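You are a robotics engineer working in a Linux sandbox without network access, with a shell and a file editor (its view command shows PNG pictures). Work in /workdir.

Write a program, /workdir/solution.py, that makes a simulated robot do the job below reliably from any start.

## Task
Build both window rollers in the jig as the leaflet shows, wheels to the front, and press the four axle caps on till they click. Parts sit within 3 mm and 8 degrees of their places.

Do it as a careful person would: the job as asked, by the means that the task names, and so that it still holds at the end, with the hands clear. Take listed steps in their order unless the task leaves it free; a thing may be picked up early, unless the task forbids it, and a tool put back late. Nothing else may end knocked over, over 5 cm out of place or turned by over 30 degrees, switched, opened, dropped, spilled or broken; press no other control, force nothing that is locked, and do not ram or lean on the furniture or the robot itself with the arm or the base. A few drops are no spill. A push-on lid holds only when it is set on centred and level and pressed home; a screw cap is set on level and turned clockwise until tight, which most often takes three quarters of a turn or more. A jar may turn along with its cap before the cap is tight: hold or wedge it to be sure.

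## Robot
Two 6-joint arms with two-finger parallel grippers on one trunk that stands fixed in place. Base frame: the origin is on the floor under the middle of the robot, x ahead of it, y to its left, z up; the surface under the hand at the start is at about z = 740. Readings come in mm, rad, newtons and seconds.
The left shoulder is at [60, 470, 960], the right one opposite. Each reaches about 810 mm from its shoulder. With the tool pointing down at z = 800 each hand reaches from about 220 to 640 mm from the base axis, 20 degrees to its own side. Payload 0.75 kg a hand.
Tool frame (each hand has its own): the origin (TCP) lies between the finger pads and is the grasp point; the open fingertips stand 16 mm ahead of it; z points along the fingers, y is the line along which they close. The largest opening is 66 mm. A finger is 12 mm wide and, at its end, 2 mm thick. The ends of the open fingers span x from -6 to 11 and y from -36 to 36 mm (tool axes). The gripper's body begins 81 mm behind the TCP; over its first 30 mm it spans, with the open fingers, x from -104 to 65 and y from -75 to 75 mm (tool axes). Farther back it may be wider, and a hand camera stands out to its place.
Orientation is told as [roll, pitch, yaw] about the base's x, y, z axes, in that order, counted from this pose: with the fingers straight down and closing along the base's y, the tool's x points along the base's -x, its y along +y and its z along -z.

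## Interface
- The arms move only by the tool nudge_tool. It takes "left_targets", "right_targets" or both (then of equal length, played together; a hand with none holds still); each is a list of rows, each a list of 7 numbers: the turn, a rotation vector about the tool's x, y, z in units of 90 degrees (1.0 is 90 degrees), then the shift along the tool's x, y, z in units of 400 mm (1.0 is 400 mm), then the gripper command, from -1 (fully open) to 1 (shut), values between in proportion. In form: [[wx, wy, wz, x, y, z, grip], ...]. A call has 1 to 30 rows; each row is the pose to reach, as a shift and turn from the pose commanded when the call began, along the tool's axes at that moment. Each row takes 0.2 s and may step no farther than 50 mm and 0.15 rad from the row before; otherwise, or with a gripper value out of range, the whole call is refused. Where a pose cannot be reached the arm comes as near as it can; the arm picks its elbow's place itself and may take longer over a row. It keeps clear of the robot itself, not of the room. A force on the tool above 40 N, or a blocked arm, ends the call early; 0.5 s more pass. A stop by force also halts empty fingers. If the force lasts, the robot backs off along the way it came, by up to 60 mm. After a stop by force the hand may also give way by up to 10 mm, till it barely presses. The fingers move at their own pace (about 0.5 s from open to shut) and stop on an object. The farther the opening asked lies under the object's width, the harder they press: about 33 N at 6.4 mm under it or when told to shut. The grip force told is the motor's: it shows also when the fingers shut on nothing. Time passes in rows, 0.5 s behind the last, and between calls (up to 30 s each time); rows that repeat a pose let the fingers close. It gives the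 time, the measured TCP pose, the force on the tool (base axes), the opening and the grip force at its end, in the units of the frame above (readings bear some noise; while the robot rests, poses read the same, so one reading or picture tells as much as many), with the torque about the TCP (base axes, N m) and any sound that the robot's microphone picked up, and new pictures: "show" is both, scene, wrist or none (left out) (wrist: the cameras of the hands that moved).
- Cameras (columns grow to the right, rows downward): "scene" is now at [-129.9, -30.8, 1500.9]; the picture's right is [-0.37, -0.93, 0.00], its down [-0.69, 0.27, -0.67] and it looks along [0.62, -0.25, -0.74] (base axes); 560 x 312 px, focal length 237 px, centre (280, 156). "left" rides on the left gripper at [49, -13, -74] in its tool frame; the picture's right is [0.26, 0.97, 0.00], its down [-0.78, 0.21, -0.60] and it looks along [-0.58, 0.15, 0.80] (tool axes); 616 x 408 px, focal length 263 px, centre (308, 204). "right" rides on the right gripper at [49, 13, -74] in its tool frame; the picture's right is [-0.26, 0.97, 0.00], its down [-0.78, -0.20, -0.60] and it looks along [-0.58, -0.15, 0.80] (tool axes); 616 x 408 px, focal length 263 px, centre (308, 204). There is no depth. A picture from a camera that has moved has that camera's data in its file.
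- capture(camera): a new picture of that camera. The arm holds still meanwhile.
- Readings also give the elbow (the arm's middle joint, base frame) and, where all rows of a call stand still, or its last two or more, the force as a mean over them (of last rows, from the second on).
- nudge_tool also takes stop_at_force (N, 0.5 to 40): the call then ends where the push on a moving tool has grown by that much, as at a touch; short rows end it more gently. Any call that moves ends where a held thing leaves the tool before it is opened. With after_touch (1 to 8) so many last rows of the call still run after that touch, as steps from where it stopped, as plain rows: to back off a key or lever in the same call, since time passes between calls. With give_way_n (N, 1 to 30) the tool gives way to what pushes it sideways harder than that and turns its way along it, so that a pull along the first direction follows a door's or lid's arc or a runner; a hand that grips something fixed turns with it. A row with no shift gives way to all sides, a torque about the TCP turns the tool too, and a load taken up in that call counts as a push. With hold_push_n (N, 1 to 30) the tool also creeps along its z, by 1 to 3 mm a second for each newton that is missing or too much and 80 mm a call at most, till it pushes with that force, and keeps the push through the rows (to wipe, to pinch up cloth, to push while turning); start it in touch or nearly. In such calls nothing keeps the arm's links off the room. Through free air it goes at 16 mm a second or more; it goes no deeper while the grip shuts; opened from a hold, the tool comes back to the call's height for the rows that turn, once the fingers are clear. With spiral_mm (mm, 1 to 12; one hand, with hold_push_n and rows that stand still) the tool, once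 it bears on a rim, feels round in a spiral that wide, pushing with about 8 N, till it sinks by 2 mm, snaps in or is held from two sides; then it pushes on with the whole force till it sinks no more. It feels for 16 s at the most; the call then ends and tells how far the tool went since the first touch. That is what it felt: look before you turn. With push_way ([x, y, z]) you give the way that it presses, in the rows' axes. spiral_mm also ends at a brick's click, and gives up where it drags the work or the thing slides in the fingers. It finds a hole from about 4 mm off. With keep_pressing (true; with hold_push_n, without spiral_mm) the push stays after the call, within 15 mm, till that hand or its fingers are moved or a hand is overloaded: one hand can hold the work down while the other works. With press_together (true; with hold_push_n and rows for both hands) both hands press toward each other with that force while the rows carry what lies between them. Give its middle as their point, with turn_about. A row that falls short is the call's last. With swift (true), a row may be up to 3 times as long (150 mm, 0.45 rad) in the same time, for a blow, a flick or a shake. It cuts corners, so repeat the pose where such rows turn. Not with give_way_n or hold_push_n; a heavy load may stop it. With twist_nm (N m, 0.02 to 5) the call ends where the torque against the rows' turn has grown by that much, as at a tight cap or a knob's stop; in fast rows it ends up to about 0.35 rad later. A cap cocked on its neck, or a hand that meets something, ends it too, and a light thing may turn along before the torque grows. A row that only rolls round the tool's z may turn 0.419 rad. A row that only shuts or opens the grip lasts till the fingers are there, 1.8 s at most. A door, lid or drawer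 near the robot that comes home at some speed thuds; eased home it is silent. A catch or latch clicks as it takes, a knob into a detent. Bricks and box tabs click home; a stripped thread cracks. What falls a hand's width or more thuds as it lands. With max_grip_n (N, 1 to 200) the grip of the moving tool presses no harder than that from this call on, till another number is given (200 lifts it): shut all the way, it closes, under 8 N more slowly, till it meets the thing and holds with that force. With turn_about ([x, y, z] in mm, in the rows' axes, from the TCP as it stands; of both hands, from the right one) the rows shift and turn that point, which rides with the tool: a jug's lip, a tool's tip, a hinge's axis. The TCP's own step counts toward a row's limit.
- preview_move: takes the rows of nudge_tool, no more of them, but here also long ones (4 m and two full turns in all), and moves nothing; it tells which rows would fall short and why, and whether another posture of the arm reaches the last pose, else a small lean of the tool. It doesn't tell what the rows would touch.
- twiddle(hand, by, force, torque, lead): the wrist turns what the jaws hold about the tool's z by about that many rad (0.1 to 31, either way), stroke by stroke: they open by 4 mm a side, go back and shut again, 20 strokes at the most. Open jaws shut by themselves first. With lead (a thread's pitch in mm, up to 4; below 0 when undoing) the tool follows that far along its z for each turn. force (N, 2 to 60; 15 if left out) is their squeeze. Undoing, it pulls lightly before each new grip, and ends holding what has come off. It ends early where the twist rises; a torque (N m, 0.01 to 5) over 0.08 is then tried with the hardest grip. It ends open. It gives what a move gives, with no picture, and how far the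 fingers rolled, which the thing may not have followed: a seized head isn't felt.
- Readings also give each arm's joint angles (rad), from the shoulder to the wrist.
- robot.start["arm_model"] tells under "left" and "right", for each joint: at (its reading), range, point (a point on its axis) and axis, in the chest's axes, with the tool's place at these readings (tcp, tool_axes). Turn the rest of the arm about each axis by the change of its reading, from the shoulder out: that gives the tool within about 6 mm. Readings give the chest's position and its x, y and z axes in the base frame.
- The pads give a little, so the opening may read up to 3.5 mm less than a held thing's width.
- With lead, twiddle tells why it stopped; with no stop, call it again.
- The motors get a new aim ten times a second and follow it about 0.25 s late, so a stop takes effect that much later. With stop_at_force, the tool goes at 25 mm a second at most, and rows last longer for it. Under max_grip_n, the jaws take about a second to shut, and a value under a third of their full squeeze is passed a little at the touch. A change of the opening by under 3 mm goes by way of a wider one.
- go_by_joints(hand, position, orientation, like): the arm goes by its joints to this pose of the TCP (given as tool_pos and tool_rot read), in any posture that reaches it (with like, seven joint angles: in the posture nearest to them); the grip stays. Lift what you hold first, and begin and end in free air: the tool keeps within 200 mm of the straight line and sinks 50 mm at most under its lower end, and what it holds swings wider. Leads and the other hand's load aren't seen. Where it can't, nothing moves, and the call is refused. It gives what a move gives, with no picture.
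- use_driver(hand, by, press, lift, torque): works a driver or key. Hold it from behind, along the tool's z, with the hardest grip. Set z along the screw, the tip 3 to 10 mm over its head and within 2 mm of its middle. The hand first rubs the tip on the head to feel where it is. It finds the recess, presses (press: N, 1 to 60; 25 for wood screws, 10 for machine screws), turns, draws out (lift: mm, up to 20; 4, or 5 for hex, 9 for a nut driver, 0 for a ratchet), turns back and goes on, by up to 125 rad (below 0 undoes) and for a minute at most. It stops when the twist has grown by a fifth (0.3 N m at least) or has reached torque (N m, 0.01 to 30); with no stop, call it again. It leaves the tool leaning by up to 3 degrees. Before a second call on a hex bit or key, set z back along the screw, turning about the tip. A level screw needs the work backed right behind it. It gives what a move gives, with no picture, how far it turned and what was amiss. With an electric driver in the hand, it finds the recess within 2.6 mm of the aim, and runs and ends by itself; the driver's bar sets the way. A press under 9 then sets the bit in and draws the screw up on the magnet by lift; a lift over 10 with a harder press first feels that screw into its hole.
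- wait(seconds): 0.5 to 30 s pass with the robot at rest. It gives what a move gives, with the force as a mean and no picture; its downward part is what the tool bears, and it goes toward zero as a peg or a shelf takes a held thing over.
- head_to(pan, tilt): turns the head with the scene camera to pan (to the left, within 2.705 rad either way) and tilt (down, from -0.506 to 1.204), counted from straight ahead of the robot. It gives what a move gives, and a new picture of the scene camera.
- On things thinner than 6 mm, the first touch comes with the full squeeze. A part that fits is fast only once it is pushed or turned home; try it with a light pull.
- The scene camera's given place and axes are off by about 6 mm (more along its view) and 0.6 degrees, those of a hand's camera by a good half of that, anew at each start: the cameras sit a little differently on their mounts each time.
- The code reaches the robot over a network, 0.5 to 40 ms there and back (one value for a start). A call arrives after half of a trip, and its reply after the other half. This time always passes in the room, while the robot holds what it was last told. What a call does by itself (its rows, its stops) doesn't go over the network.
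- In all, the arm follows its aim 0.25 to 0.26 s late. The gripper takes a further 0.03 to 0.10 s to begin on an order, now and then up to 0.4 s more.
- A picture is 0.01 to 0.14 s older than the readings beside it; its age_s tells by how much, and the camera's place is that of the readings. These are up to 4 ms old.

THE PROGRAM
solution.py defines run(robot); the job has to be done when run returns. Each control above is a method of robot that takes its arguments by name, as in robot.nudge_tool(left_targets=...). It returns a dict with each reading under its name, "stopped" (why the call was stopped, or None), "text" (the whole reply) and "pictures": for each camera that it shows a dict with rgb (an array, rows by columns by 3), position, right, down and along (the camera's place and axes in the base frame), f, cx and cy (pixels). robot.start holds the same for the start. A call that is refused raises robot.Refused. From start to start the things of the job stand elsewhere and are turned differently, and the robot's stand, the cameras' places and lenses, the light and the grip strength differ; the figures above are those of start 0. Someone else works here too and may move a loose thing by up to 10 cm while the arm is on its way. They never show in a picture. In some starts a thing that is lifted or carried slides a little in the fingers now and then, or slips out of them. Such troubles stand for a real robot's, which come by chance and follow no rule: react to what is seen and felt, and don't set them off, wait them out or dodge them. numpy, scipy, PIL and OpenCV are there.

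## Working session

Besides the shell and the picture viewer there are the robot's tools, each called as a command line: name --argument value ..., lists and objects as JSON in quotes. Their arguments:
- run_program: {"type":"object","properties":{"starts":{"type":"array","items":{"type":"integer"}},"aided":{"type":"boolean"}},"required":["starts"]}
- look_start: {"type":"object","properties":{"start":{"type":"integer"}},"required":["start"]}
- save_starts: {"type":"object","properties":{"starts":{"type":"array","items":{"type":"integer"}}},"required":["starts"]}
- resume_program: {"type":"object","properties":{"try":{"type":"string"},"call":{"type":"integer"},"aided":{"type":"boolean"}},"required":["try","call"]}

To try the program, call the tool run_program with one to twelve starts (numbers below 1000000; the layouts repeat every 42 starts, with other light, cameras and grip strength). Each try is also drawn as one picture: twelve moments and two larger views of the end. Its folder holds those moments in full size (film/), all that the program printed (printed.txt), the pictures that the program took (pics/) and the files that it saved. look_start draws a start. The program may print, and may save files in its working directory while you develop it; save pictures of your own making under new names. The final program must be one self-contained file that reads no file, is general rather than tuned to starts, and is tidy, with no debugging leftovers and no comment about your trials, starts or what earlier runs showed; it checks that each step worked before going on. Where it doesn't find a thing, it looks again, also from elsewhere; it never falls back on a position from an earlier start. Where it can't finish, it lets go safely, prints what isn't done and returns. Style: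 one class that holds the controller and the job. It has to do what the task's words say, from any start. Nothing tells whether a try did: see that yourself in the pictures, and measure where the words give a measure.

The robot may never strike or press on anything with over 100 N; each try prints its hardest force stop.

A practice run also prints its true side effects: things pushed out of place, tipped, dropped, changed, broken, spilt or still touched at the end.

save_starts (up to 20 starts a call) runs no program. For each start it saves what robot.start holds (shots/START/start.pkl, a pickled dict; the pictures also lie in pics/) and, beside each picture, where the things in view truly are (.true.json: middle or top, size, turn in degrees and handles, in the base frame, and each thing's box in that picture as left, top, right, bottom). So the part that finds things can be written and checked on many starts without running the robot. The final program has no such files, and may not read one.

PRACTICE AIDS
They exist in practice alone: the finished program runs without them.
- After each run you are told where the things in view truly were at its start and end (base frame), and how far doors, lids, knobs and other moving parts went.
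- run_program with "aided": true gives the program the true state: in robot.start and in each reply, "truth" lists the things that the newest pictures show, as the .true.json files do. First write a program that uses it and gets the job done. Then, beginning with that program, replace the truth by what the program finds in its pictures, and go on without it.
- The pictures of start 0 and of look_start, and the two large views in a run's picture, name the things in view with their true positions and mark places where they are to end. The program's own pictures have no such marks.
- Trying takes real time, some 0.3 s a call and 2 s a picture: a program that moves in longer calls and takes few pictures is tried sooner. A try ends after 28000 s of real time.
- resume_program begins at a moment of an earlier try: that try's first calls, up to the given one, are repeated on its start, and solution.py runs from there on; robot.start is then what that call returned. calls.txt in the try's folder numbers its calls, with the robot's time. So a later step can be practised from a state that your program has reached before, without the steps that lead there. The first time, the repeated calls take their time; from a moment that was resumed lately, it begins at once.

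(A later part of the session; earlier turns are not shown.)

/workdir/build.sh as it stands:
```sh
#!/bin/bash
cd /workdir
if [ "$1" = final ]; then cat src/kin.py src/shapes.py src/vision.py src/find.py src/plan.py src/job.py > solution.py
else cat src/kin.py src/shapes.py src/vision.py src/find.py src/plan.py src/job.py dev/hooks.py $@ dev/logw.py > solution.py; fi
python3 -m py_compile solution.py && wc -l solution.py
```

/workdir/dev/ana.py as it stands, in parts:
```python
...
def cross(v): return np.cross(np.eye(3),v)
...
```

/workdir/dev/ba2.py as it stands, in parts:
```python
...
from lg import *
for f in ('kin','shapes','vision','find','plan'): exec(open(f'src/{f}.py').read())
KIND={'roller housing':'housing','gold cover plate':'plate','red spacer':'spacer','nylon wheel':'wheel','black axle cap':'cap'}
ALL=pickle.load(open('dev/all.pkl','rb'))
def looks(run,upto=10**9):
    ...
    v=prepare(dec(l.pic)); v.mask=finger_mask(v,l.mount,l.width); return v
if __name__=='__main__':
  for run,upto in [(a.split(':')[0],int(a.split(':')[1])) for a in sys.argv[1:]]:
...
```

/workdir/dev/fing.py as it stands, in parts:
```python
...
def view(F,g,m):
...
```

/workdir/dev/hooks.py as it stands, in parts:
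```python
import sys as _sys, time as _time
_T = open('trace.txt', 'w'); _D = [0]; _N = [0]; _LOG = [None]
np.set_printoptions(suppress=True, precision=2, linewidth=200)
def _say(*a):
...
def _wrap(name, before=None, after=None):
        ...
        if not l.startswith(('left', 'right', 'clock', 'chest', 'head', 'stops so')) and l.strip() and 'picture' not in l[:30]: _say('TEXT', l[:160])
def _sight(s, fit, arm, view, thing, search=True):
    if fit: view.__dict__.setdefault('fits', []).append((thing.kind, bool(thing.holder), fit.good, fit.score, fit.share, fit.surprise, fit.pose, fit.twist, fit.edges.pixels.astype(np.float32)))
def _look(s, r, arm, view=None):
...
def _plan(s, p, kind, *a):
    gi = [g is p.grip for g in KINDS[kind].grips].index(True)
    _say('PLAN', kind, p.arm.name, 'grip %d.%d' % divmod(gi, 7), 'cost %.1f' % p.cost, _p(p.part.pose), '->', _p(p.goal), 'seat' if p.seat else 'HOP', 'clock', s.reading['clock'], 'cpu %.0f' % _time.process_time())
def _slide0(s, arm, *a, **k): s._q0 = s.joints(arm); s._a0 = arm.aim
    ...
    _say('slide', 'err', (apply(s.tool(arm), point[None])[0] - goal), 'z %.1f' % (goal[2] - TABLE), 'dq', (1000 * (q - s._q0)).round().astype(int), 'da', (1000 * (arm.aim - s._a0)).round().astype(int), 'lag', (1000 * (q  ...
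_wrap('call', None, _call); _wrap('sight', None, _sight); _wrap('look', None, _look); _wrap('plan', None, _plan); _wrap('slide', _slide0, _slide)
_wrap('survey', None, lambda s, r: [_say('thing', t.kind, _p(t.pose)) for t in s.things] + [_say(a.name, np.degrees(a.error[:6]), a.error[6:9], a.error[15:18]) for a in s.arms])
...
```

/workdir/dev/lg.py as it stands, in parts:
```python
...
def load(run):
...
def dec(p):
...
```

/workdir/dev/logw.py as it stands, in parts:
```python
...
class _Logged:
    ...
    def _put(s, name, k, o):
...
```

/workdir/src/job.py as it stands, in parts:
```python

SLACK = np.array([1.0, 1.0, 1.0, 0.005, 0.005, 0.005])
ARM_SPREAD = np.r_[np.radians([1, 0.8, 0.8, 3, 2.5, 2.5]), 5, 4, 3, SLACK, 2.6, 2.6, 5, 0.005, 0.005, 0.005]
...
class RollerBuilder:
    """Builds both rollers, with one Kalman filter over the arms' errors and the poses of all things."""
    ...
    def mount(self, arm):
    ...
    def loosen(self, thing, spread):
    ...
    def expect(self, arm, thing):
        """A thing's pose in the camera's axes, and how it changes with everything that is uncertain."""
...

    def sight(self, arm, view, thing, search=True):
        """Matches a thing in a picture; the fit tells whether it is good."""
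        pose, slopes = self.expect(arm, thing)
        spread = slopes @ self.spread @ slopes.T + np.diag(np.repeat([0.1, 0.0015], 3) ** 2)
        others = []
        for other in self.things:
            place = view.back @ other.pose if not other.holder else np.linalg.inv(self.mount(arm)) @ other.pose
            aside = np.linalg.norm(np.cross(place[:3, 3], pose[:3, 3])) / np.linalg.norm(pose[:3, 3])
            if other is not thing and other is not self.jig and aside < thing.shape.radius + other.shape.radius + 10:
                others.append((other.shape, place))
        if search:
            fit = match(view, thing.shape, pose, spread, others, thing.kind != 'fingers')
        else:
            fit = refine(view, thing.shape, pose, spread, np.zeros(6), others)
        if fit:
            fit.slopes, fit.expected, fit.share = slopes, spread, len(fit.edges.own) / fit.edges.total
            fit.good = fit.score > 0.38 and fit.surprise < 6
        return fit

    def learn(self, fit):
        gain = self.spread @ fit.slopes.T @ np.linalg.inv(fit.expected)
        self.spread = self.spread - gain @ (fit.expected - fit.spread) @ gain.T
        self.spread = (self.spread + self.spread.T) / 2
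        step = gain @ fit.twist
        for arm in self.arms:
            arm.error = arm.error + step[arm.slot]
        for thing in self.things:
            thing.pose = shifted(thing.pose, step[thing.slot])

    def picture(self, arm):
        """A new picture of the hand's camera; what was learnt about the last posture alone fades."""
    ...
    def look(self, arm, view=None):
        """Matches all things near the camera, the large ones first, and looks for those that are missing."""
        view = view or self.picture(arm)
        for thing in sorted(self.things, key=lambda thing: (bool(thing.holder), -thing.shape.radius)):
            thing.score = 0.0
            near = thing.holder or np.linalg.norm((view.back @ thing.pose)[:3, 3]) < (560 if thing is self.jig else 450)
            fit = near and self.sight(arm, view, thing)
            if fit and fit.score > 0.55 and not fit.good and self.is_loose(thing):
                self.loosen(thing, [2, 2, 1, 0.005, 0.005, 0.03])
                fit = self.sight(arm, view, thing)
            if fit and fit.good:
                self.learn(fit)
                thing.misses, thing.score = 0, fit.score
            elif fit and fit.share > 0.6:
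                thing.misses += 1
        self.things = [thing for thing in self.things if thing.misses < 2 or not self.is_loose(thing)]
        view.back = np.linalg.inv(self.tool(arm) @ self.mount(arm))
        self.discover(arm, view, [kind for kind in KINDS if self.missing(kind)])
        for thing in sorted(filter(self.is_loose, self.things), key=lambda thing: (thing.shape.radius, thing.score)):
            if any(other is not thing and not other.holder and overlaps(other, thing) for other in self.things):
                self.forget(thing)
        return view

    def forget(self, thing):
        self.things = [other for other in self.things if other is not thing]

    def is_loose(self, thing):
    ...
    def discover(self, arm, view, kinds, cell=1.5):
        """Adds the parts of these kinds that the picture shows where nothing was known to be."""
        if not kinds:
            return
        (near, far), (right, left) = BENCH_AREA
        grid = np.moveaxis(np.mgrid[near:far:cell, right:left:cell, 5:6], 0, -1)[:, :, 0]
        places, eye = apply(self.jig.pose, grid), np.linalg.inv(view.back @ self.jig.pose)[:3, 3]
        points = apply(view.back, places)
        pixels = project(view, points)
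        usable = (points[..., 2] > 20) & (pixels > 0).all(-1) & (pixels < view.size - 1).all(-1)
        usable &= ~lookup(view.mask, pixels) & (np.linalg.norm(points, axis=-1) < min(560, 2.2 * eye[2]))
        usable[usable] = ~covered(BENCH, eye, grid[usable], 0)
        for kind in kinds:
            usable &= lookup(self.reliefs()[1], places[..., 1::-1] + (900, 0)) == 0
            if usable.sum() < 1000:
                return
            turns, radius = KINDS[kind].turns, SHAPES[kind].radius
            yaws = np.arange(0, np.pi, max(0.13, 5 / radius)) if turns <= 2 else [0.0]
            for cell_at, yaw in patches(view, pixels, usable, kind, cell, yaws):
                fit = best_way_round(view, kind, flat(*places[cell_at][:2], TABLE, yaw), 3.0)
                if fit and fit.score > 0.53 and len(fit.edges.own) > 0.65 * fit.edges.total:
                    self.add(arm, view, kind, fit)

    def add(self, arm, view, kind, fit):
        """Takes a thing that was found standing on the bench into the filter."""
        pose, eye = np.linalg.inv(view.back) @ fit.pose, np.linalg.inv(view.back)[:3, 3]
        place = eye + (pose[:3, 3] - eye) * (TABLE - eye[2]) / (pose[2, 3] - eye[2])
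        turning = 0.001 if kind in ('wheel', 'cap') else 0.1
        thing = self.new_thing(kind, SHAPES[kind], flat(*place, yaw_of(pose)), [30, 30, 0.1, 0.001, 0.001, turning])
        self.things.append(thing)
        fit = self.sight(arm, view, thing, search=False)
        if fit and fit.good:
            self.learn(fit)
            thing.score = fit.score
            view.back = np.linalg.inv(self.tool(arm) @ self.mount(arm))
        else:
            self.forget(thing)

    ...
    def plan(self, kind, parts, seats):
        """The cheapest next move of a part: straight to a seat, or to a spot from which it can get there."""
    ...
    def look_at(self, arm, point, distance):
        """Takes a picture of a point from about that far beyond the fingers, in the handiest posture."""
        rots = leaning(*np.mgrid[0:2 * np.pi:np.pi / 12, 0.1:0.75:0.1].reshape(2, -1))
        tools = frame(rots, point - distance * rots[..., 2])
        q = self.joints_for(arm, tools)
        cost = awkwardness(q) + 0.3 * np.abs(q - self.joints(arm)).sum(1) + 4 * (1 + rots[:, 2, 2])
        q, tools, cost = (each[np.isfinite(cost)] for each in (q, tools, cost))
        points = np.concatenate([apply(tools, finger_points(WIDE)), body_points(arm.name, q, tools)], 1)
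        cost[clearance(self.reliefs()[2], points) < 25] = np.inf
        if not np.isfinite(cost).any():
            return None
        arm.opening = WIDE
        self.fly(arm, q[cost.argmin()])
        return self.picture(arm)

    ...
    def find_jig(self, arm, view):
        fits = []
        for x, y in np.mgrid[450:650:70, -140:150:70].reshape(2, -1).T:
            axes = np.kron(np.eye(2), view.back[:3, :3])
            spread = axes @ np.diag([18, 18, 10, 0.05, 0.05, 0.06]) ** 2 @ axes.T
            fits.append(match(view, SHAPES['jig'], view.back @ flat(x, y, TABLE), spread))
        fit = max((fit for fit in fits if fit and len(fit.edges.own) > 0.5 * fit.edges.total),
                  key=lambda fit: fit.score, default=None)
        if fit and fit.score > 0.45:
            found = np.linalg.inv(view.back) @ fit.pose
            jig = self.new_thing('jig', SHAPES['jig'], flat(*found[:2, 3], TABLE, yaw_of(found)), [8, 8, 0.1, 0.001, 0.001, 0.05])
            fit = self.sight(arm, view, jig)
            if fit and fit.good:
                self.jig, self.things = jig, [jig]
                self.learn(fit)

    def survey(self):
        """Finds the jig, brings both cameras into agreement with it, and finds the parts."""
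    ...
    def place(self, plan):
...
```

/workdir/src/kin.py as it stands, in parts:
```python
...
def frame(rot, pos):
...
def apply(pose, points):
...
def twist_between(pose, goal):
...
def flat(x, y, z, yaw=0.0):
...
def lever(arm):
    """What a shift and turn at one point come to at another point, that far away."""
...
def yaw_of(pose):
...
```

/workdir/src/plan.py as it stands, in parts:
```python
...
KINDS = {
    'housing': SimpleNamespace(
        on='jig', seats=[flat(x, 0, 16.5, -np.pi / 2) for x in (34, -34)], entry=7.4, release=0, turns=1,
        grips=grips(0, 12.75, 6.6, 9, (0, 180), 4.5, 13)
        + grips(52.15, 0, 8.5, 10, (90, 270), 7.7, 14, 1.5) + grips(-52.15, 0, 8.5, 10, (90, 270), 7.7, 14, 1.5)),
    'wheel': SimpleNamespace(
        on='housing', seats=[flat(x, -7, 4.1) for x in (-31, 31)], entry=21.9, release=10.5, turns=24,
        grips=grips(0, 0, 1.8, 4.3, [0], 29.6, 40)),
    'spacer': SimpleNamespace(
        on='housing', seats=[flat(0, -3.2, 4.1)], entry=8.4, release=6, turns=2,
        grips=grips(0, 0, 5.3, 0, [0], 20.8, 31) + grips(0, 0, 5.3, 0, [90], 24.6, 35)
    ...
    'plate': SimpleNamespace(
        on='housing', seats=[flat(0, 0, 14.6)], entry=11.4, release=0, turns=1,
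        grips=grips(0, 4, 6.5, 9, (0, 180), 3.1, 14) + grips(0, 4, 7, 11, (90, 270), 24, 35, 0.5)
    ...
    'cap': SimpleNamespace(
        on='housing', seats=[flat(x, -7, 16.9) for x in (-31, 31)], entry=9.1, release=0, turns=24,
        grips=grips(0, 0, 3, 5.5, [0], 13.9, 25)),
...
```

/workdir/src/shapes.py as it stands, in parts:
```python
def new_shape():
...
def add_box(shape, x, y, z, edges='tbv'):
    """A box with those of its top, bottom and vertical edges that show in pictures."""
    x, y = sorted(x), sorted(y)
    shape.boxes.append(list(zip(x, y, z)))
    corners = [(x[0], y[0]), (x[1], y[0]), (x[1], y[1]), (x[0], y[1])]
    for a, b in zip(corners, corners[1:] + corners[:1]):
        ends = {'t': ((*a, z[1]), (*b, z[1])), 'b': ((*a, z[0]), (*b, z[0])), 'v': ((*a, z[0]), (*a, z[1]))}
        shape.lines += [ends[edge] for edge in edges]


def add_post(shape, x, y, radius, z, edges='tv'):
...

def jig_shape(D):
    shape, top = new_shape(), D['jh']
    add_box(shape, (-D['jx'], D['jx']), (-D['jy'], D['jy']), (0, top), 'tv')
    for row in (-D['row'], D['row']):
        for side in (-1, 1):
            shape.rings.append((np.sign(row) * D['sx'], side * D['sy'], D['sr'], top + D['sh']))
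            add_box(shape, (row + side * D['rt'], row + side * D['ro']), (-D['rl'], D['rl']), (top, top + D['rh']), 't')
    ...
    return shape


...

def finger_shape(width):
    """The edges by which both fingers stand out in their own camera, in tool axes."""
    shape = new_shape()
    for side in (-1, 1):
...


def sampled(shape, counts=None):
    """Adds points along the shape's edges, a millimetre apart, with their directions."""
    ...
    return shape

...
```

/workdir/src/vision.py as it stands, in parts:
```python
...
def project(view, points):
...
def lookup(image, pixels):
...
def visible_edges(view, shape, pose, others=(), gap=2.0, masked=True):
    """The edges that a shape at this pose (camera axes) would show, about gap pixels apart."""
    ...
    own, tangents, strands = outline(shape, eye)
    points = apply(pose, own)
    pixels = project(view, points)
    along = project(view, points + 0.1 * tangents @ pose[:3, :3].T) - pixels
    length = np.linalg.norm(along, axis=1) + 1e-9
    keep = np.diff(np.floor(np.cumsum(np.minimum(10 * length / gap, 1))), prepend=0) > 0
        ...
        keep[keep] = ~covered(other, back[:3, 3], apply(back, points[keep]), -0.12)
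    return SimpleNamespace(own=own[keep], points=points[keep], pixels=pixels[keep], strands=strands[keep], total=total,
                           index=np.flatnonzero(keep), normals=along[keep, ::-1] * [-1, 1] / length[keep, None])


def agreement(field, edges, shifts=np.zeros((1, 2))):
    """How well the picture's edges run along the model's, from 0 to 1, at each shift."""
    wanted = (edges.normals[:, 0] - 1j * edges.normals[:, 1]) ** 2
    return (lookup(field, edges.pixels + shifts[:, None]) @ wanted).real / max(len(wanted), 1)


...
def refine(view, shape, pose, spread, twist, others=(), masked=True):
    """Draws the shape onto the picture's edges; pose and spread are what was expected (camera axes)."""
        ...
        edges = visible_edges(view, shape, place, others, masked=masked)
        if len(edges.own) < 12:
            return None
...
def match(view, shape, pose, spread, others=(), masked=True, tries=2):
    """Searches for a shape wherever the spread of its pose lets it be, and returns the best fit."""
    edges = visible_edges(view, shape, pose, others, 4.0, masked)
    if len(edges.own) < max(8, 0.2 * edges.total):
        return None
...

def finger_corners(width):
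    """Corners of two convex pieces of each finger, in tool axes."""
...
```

```bash
cd /workdir && cp src/shapes.py dev/shapes_dim.py && python3 - <<'E'
s=open('src/shapes.py').read()
head=s[:s.index('def jig_shape')]
fing=s[s.index('def finger_shape'):s.index('def sampled')]
new=head+'''def jig_shape():
    shape, top = new_shape(), 16.0
    add_box(shape, (-66.6, 66.6), (-84, 84), (0, top), 'tv')
    for row in (-34, 34):
        for side in (-1, 1):
            shape.rings.append((np.sign(row) * 57.8, side * 75.8, 3.7, top + 0.6))
            add_box(shape, (row + side * 16.8, row + side * 21.5), (-50, 50), (top, top + 3.8), '')
            add_box(shape, (row - 15, row + 15), (side * 57.7, side * 64.5), (top, top + 7.8), 't')
            shape.lines += [((row + side * x, -50, top + z), (row + side * x, 50, top + z))
                            for x, z in ((15.5, 0), (16.8, 3.8), (21.5, 3.8), (21.5, 0))]
            shape.lines += [((row - 15, side * y, top), (row + 15, side * y, top)) for y in (56.5, 64.5)]
    return sampled(shape)


def housing_shape():
    shape, floor, top = new_shape(), 4.5, 14.7
    add_box(shape, (-48, 48), (-15, 15), (0, floor), '')
    add_box(shape, (-48, 48), (10.5, 15), (0, top), '')
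    shape.lines += [((-x, y, z), (x, y, z)) for x, y, z in (
        (56, -15, 0), (56, 15, 0), (48, -15, floor), (48, 10.5, floor), (48, 10.5, top), (48, 15, top))]
    for side in (-1, 1):
        add_box(shape, (side * 48, side * 56), (-15, 15), (0, top), 'tv')
        shape.lines += [((side * x, -15, z), (side * x, 15, z)) for x, z in ((56, 0), (48, floor))]
        for x, y, radius, tip, height in ((31, -7, 3, 2, 26), (6.5, -3.2, 1.95, 1.15, 12.9)):
            add_post(shape, side * x, y, radius, (floor, height - 1.1), 'v')
            add_post(shape, side * x, y, tip, (height - 1.1, height), 't')
    return sampled(shape)


def wheel_shape():
    shape = new_shape()
    add_post(shape, 0, 0, 14.95, (0, 9.3), 'tb')
    shape.rings += [(0, 0, 6.8, 9.3), (0, 0, 3.3, 9.3)]
    return sampled(shape)


def spacer_shape():
    shape = new_shape()
    add_box(shape, (-12.5, 12.5), (-10.47, 10.47), (0, 9.4))
    shape.rings += [(x, 0, 2.3, 9.4) for x in (-6.5, 6.5)]
    return sampled(shape)


def plate_shape():
    shape = new_shape()
    add_box(shape, (-56, 56), (-15, 15), (0, 2.5), 't')
    add_box(shape, (-11.9, 11.9), (2.45, 5.6), (2.5, 17.6))
    shape.rings += [(x, -7, 3.4, 2.5) for x in (-31, 31)]
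    return sampled(shape)


def cap_shape():
    shape = new_shape()
    add_post(shape, 0, 0, 6.85, (0, 9.9), 'tbv')
    add_post(shape, 0, 0, 5, (9.9, 12.1), 't')
    return sampled(shape)


'''+fing+'''def sampled(shape):
    """Adds points along the shape's edges, a millimetre apart, with their directions and strand numbers."""
    points, tangents = [], []
    for a, b in np.array(shape.lines, float):
        length = np.linalg.norm(b - a)
        count = max(1, int(length))
        points.append(a + np.outer((np.arange(count) + 0.5) / count, b - a))
        tangents.append(np.tile((b - a) / length, (count, 1)))
    for x, y, radius, z in shape.rings:
        angle = np.linspace(0, 2 * np.pi, int(2 * np.pi * radius), endpoint=False)
        points.append(np.c_[x + radius * np.cos(angle), y + radius * np.sin(angle), 0 * angle + z])
        tangents.append(np.c_[-np.sin(angle), np.cos(angle), 0 * angle])
    shape.strands = np.repeat(np.arange(len(points)), [len(strand) for strand in points])
    shape.points, shape.tangents = np.vstack(points), np.vstack(tangents)
    shape.boxes = np.array(shape.boxes, float).reshape(-1, 2, 3)
    shape.radius = np.hypot(*shape.points[:, :2].T).max()
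    shape.height = shape.points[:, 2].max()
    return shape


SHAPES = {'jig': jig_shape(), 'housing': housing_shape(), 'wheel': wheel_shape(), 'spacer': spacer_shape(),
          'plate': plate_shape(), 'cap': cap_shape()}
'''
open('src/shapes.py','w').write(new)

s=open('src/vision.py').read()
def rep(a,b):
    global s
    assert s.count(a)==1,(s.count(a),a)
    s=s.replace(a,b)
rep('''    points = apply(pose, own)
    pixels = project(view, points)
    along = project(view, points + 0.1 * tangents @ pose[:3, :3].T) - pixels
''','''    points, tangents = apply(pose, own), tangents @ pose[:3, :3].T
    pixels = project(view, points)
    along = project(view, points + 0.1 * tangents) - pixels
''')
rep('''    return SimpleNamespace(own=own[keep], points=points[keep], pixels=pixels[keep], strands=strands[keep], total=total,
                           index=np.flatnonzero(keep), normals=along[keep, ::-1] * [-1, 1] / length[keep, None])
''','''    return SimpleNamespace(points=points[keep], tangents=tangents[keep], pixels=pixels[keep], strands=strands[keep],
                           normals=along[keep, ::-1] * [-1, 1] / length[keep, None], count=keep.sum(),
                           share=keep.sum() / max(total, 1), gap=gap)


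def merged(sets, origin):
    """One see-through shape made of several sets of visible edges."""
    shape = new_shape()
    shape.boxes = np.zeros((0, 2, 3))
    shape.points = np.vstack([edges.points for edges in sets]) - origin
    shape.tangents = np.vstack([edges.tangents for edges in sets])
    shape.strands = np.concatenate([edges.strands + 100 * k for k, edges in enumerate(sets)])
    return shape
''')
rep('''    """How well the picture's edges run along the model's, from 0 to 1, at each shift."""
    wanted = (edges.normals[:, 0] - 1j * edges.normals[:, 1]) ** 2
    return (lookup(field, edges.pixels + shifts[:, None]) @ wanted).real / max(len(wanted), 1)
''','''    """How well the picture's edges run along the model's, from 0 to 1, at each shift; long ones count less a pixel."""
    weights = np.maximum(np.bincount(edges.strands)[edges.strands] * edges.gap, 30) ** -0.5
    wanted = weights * (edges.normals[:, 0] - 1j * edges.normals[:, 1]) ** 2
    return (lookup(field, edges.pixels + shifts[:, None]) @ wanted).real / max(weights.sum(), 1e-9)
''')
rep("if len(edges.own) < 12:","if edges.count < 12:")
rep("if len(edges.own) < max(8, 0.2 * edges.total):","if edges.count < 8 or edges.share < 0.2:")
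open('src/vision.py','w').write(s)

s=open('src/plan.py').read()
rep("flat(x, 0, 16.5, -np.pi / 2) for x in (34, -34)], entry=7.4","flat(x, 0, 16, -np.pi / 2) for x in (34, -34)], entry=7.8")
rep("flat(x, -7, 4.1) for x in (-31, 31)], entry=21.9","flat(x, -7, 4.5) for x in (-31, 31)], entry=21.5")
rep("flat(0, -3.2, 4.1)], entry=8.4","flat(0, -3.2, 4.5)], entry=8.4")
rep("flat(0, 0, 14.6)], entry=11.4","flat(0, 0, 14.7)], entry=11.3")
rep("flat(x, -7, 16.9) for x in (-31, 31)], entry=9.1","flat(x, -7, 17.2) for x in (-31, 31)], entry=8.8")
open('src/plan.py','w').write(s)

s=open('src/job.py').read()
rep("SLACK = np.array([1.0, 1.0, 1.0, 0.005, 0.005, 0.005])","SLACK = np.array([0.7, 0.7, 0.7, 0.004, 0.004, 0.004])")
a=s.index("    def sight(self"); b=s.index("    def learn(")
s=s[:a]+'''    def hiding(self, arm, view, thing):
        """The shapes that may hide a thing, with their poses in the camera's axes."""
        places = [(other, (np.linalg.inv(self.mount(arm)) if other.holder else view.back) @ other.pose)
                  for other in [thing] + self.things]
        way = places[0][1][:3, 3] / np.linalg.norm(places[0][1][:3, 3])
        return [(other.shape, place) for other, place in places if other is not thing and other is not self.jig
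                and np.linalg.norm(np.cross(place[:3, 3], way)) < thing.shape.radius + other.shape.radius + 10]

    def sight(self, arm, view, thing, start=None):
        """Matches a thing in a picture, by a search or from a start; the fit tells whether it is good."""
        pose, slopes = self.expect(arm, thing)
        spread = slopes @ self.spread @ slopes.T + bias(thing.shape, pose)
        if start is None:
            fit = match(view, thing.shape, pose, spread, self.hiding(arm, view, thing), thing.kind != 'fingers')
        else:
            fit = refine(view, thing.shape, pose, spread, twist_between(pose, start), self.hiding(arm, view, thing))
        if fit:
            fit.slopes, fit.expected, fit.good = slopes, spread, fit.score > 0.38 and fit.surprise < 6
        return fit

    def locate(self, arm, view, things):
        """Matches still things as one shape, which is harder to mistake than any of them, for the camera's pose."""
        sets = [visible_edges(view, thing.shape, view.back @ thing.pose, self.hiding(arm, view, thing), 0.01, False)
                for thing in things]
        middle = np.vstack([edges.points for edges in sets]).mean(0)
        pose, slopes = self.expect(arm, things[0])
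        slopes, scene, pose = lever(middle - pose[:3, 3]) @ slopes, merged(sets, middle), frame(np.eye(3), middle)
        spread = slopes @ self.spread @ slopes.T + np.diag(np.repeat([0.3, 0.002], 3) ** 2)
        fit = match(view, scene, pose, spread, tries=3)
        if fit and fit.score < 0.6:
            other = match(view, scene, pose, spread + np.diag(np.repeat([4, 0.02], 3) ** 2), tries=3)
            if other and other.score > max(0.5, fit.score + 0.08):
                self.spread[arm.slot, arm.slot] += np.diag((0.5 * ARM_SPREAD) ** 2)
                fit = other
        return fit.pose @ np.linalg.inv(pose) @ view.back if fit and fit.score > 0.45 else None

'''+s[b:]
a=s.index("        view = view or self.picture(arm)"); b=s.index("        self.things = [thing for thing in self.things if thing.misses")
s=s[:a]+'''        view = view or self.picture(arm)
        shown = [thing for thing in self.things if not thing.holder and self.in_view(arm, view, thing)]
        shown.sort(key=lambda thing: (thing is self.jig, -thing.shape.radius))
        back = self.locate(arm, view, shown) if len(shown) > 1 else None
        for thing in self.things:
            thing.score = 0.0
        for thing in shown + [arm.load] * bool(arm.load):
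            fit = back is not None and not thing.holder and self.sight(arm, view, thing, back @ thing.pose)
            if not fit or not fit.good or fit.score < 0.55:
                fit = self.sight(arm, view, thing)
            if fit and fit.score > 0.55 and not fit.good and self.is_loose(thing):
                self.loosen(thing, [2, 2, 1, 0.005, 0.005, 0.03])
                fit = self.sight(arm, view, thing)
            if fit and fit.good:
                self.learn(fit)
                thing.misses, thing.score = 0, fit.score
            elif fit and fit.edges.share > 0.6:
                thing.misses += 1
'''+s[b:]
rep('''    def forget(self, thing):''','''    def in_view(self, arm, view, thing):
        pose = view.back @ thing.pose
        return (np.linalg.norm(pose[:3, 3]) < (560 if thing is self.jig else 450)
                and visible_edges(view, thing.shape, pose, self.hiding(arm, view, thing), 4.0).share > 0.2)

    def forget(self, thing):''')
rep("fit.score > 0.53 and len(fit.edges.own) > 0.65 * fit.edges.total","fit.score > 0.53 and fit.edges.share > 0.65")
rep("fit = self.sight(arm, view, thing, search=False)","fit = self.sight(arm, view, thing, fit.pose)")
rep("if fit and len(fit.edges.own) > 0.5 * fit.edges.total","if fit and fit.edges.share > 0.5")
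rep("tools = frame(rots, point - distance * rots[..., 2])","tools = frame(rots, point - rots @ (-0.2 * distance, 0, distance))")
rep("            fit = self.sight(arm, view, jig)\n","            fit = self.sight(arm, view, jig, fit.pose)\n")
open('src/job.py','w').write(s)

s=open('src/vision.py').read()
rep('''def finger_corners(width):''','''def bias(shape, pose):
    """The spread by which blur and light falsify a fit, however many edges it has: most along the line of sight."""
    spread = np.diag(np.repeat([0.12, 0.001 + 0.2 / shape.radius], 3) ** 2)
    spread[:3, :3] += np.outer(pose[:3, 3], pose[:3, 3]) * (0.001 + 0.1 / shape.radius) ** 2
    return spread


def finger_corners(width):''')
open('src/vision.py','w').write(s)

s=open('dev/hooks.py').read()
rep("thing, search=True):","thing, start=None):")
rep("fit.share,","fit.edges.share,")
rep("_wrap('call', None, _call);","_wrap('locate', lambda s, arm, *a: setattr(s, '_v0', s.spread[arm.slot.start, arm.slot.start]), lambda s, r, arm, *a: (r is None or s.spread[arm.slot.start, arm.slot.start] > s._v0) and _say('LOCATE', 'lost' if r is None else 'doubt'))\n_wrap('call', None, _call);")
open('dev/hooks.py','w').write(s)
E
cat > dev/survey.py <<'E'


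_LIMIT = 500
RollerBuilder.build = lambda self: self.survey()
E
./build.sh dev/survey.py; cat > dev/replay.py <<'E'
"""replay.py RUN...: the survey's estimation on logged pictures"""
import sys,os,time; sys.path.insert(0,'dev')
from lg import *
from types import SimpleNamespace
G={}; os.makedirs('tmp',exist_ok=True)
src=''.join(open(f'src/{f}.py').read() for f in('kin','shapes','vision','find','plan','job'))+open('dev/hooks.py').read().replace("'trace.txt'","'tmp/trace%d.txt'"%os.getpid())
exec(compile(src,'sol','exec'),G); globals().update({k:v for k,v in G.items() if not k.startswith('__')})
KIND={'roller housing':'housing','gold cover plate':'plate','red spacer':'spacer','nylon wheel':'wheel','black axle cap':'cap'}
ALL=pickle.load(open('dev/all.pkl','rb'))
def report(s,things):
    jig=flat(*ALL[s%42][0],740.); fix=jig@np.linalg.inv(things[0][1]); out=[]
    truth=[(KIND[t['name']],flat(*t['centre'][:2],740.,np.radians(t['yaw']))) for t in ALL[s%42][1] if t['name'] in KIND]
    P=[];Q=[];bad=[]
    for k,p in things[1:]:
        p=fix@p; d=[np.linalg.norm(t[:2,3]-p[:2,3])+1e3*(k_!=k) for k_,t in truth]; j=int(np.argmin(d))
        dy=np.degrees(yaw_of(np.linalg.inv(truth[j][1])@p)); per=360/KINDS[k].turns; dy=(dy+per/2)%per-per/2
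        if d[j]>15 or (KINDS[k].turns<3 and abs(dy)>6): bad.append('%s d%.0f y%.0f'%(k,d[j],dy))
        else: out.append(d[j])
    return 'n %d err mean %.1f max %.1f'%(len(things)-1,np.mean(out),np.max(out))+' jig '+str((things[0][1]-jig)[:2,3].round(1))+' %.1f '%np.degrees(yaw_of(things[0][1]))+' '.join(bad)
if __name__=='__main__':
  for run in [a for a in sys.argv[1:] if a[0]!='-']:
    L=load(run); s=int(run.split('start')[1])
    if '-l' in sys.argv:
        o=[o for n,k,o in L if n=='look'][-1]; print(run,report(s,[(t[0],t[2]) for t in o['things']])); continue
    pics=[{**o,'pictures':{h:dec(p) for h,p in o['pictures'].items()}} for n,k,o in L[1:] if o.get('pictures')]
    f=open(f'tmp/log.pkl','wb'); os.makedirs('runs/rp_'+run,exist_ok=True); f=open(f'runs/rp_{run}/log.pkl','wb')
    rb=SimpleNamespace(start=L[0][2],_put=lambda n,k,o: pickle.dump((n,k,o),f)); b=RollerBuilder(rb); t0=time.process_time()
    b.sync=b.drive=lambda *a,**k:None
    def look_at(arm,point,d):
        if not pics or arm.name not in pics[0]['pictures']: return None
        b.reading=pics.pop(0); G['_N'][0]+=1; rb._put('pic',{},b.reading); return b.picture(arm)
    b.look_at=look_at; G['_say'](run); G['_N'][0]=0
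    try: b.survey(); print(run,report(s,[(t.kind,t.pose) for t in b.things]),'cpu %.0f'%(time.process_time()-t0))
    except Mishap as e: print(run,e)
    f.close()
  os.replace('tmp/trace%d.txt'%os.getpid(),'tmp/trace.txt')
E
timeout 300 python3 dev/replay.py 014_start11 014_start15; grep -v thing tmp/trace.txt | cut -c1-170
```

```text
1345 solution.py
014_start11 n 14 err mean 0.9 max 1.7 jig [-0.9 -0.1] 0.1  cpu 42
014_start15 n 14 err mean 0.7 max 1.2 jig [-1.8 -1.6] 0.1  cpu 28
   0 014_start11
   3  look l fi*=0.96/1.0/1 ho=0.63/1.0/2 n 5
   4  look l fi*=0.96/1.0/1 n 5
   5  look l fi*=0.92/1.0/1 ho=0.67/0.6/2 ho=0.69/0.8/1 n 7
   6  look l fi*=0.95/1.0/0 ho=0.68/0.9/2 ho=0.61/1.0/2 n 7
   7  look r fi*=0.86/1.0/1 ho=0.68/0.4/1 ji=0.55/0.7/2 ji=0.54/0.7/2 n 11
   8  look r fi*=0.87/1.0/0 ho=0.69/0.3/1 ji=0.69/0.7/3 n 15
   9  look r fi*=0.92/1.0/0 n 15
  10  look r fi*=0.96/1.0/1 n 15
  10 left [ 0.5   0.54 -0.54 -1.18  0.61 -1.62] [0.61 0.27 1.98] [-1.7  -0.72 -0.25]
  10 right [-0.19  0.12 -0.1   0.72  0.26 -2.59] [-0.44  0.07  1.19] [-0.58  1.04 -1.94]
  10 014_start15
   2  look l fi*=0.96/1.0/1 ji=0.61/0.6/2 n 8
   3  look l fi*=0.93/1.0/0 ho=0.65/1.0/1 n 9
   4  look l fi*=0.95/1.0/1 n 9
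   5  look l fi*=0.99/1.0/0 ho=0.64/0.6/1 n 9
   6  look l fi*=0.97/1.0/0 ho=0.65/1.0/1 n 9
   7  look r fi*=0.97/1.0/2 ho=0.71/0.9/1 ji=0.63/0.7/4 ho=0.73/1.0/0 ho=0.65/0.9/0 n 13
   8  look r fi*=0.92/1.0/1 ho=0.66/0.8/1 ji=0.77/0.4/3 n 14
   9  look r fi*=0.92/1.0/1 ca!0.33/1.0/3 ca!0.32/1.0/3 n 14
  10  look r fi*=0.96/1.0/1 ho=0.67/0.8/1 ca!0.15/1.0/2 ca!0.14/1.0/2 n 15
  10 left [-0.71  0.31 -0.    2.04  1.21  1.45] [ 2.2  -2.07  2.11] [-0.21  1.75  7.24]
  10 right [ 0.51 -0.08  0.13 -1.07 -0.25  1.07] [-1.4  -1.25  0.95] [ 1.23 -2.18 -5.38]
```

```bash
cd /workdir; ls; wc -l src/*.py dev/*.py; cat build.sh
```

```text
__pycache__
build.sh
dev
pics
runs
shots
solution.py
src
start0
tmp
view
    37 src/find.py
   663 src/job.py
   132 src/kin.py
   108 src/plan.py
   113 src/shapes.py
   197 src/vision.py
    53 dev/ana.py
   102 dev/ba.py
    44 dev/ba2.py
    58 dev/ba3.py
    28 dev/ba4.py
    27 dev/base0.py
    35 dev/base1.py
    16 dev/col.py
    61 dev/collect.py
    66 dev/collect2.py
    30 dev/err.py
    29 dev/err2.py
    20 dev/exp1.py
    60 dev/fing.py
    57 dev/hooks.py
    32 dev/kin.py
    12 dev/lay.py
    18 dev/lay2.py
    16 dev/lg.py
    34 dev/logw.py
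     2 dev/long.py
     6 dev/only.py
     8 dev/ortho.py
    22 dev/plantest.py
    36 dev/replay.py
    60 dev/shape0.py
   137 dev/shapes_dim.py
    12 dev/sheet.py
     4 dev/survey.py
    19 dev/t1.py
    11 dev/t10.py
    20 dev/t11.py
    23 dev/t12.py
    11 dev/t13.py
    39 dev/t14.py
    13 dev/t15.py
    16 dev/t16.py
    12 dev/t17.py
    22 dev/t18.py
    22 dev/t19.py
     4 dev/t2.py
    37 dev/t3.py
    14 dev/t4.py
     6 dev/t5.py
    60 dev/t6.py
     4 dev/t7.py
    18 dev/t8.py
    53 dev/t9.py
    22 dev/v1.py
    22 dev/vw.py
    15 dev/zoom.py
  2798 total
#!/bin/bash
cd /workdir
if [ "$1" = final ]; then cat src/kin.py src/shapes.py src/vision.py src/find.py src/plan.py src/job.py > solution.py
else cat src/kin.py src/shapes.py src/vision.py src/find.py src/plan.py src/job.py dev/hooks.py $@ dev/logw.py > solution.py; fi
python3 -m py_compile solution.py && wc -l solution.py
```

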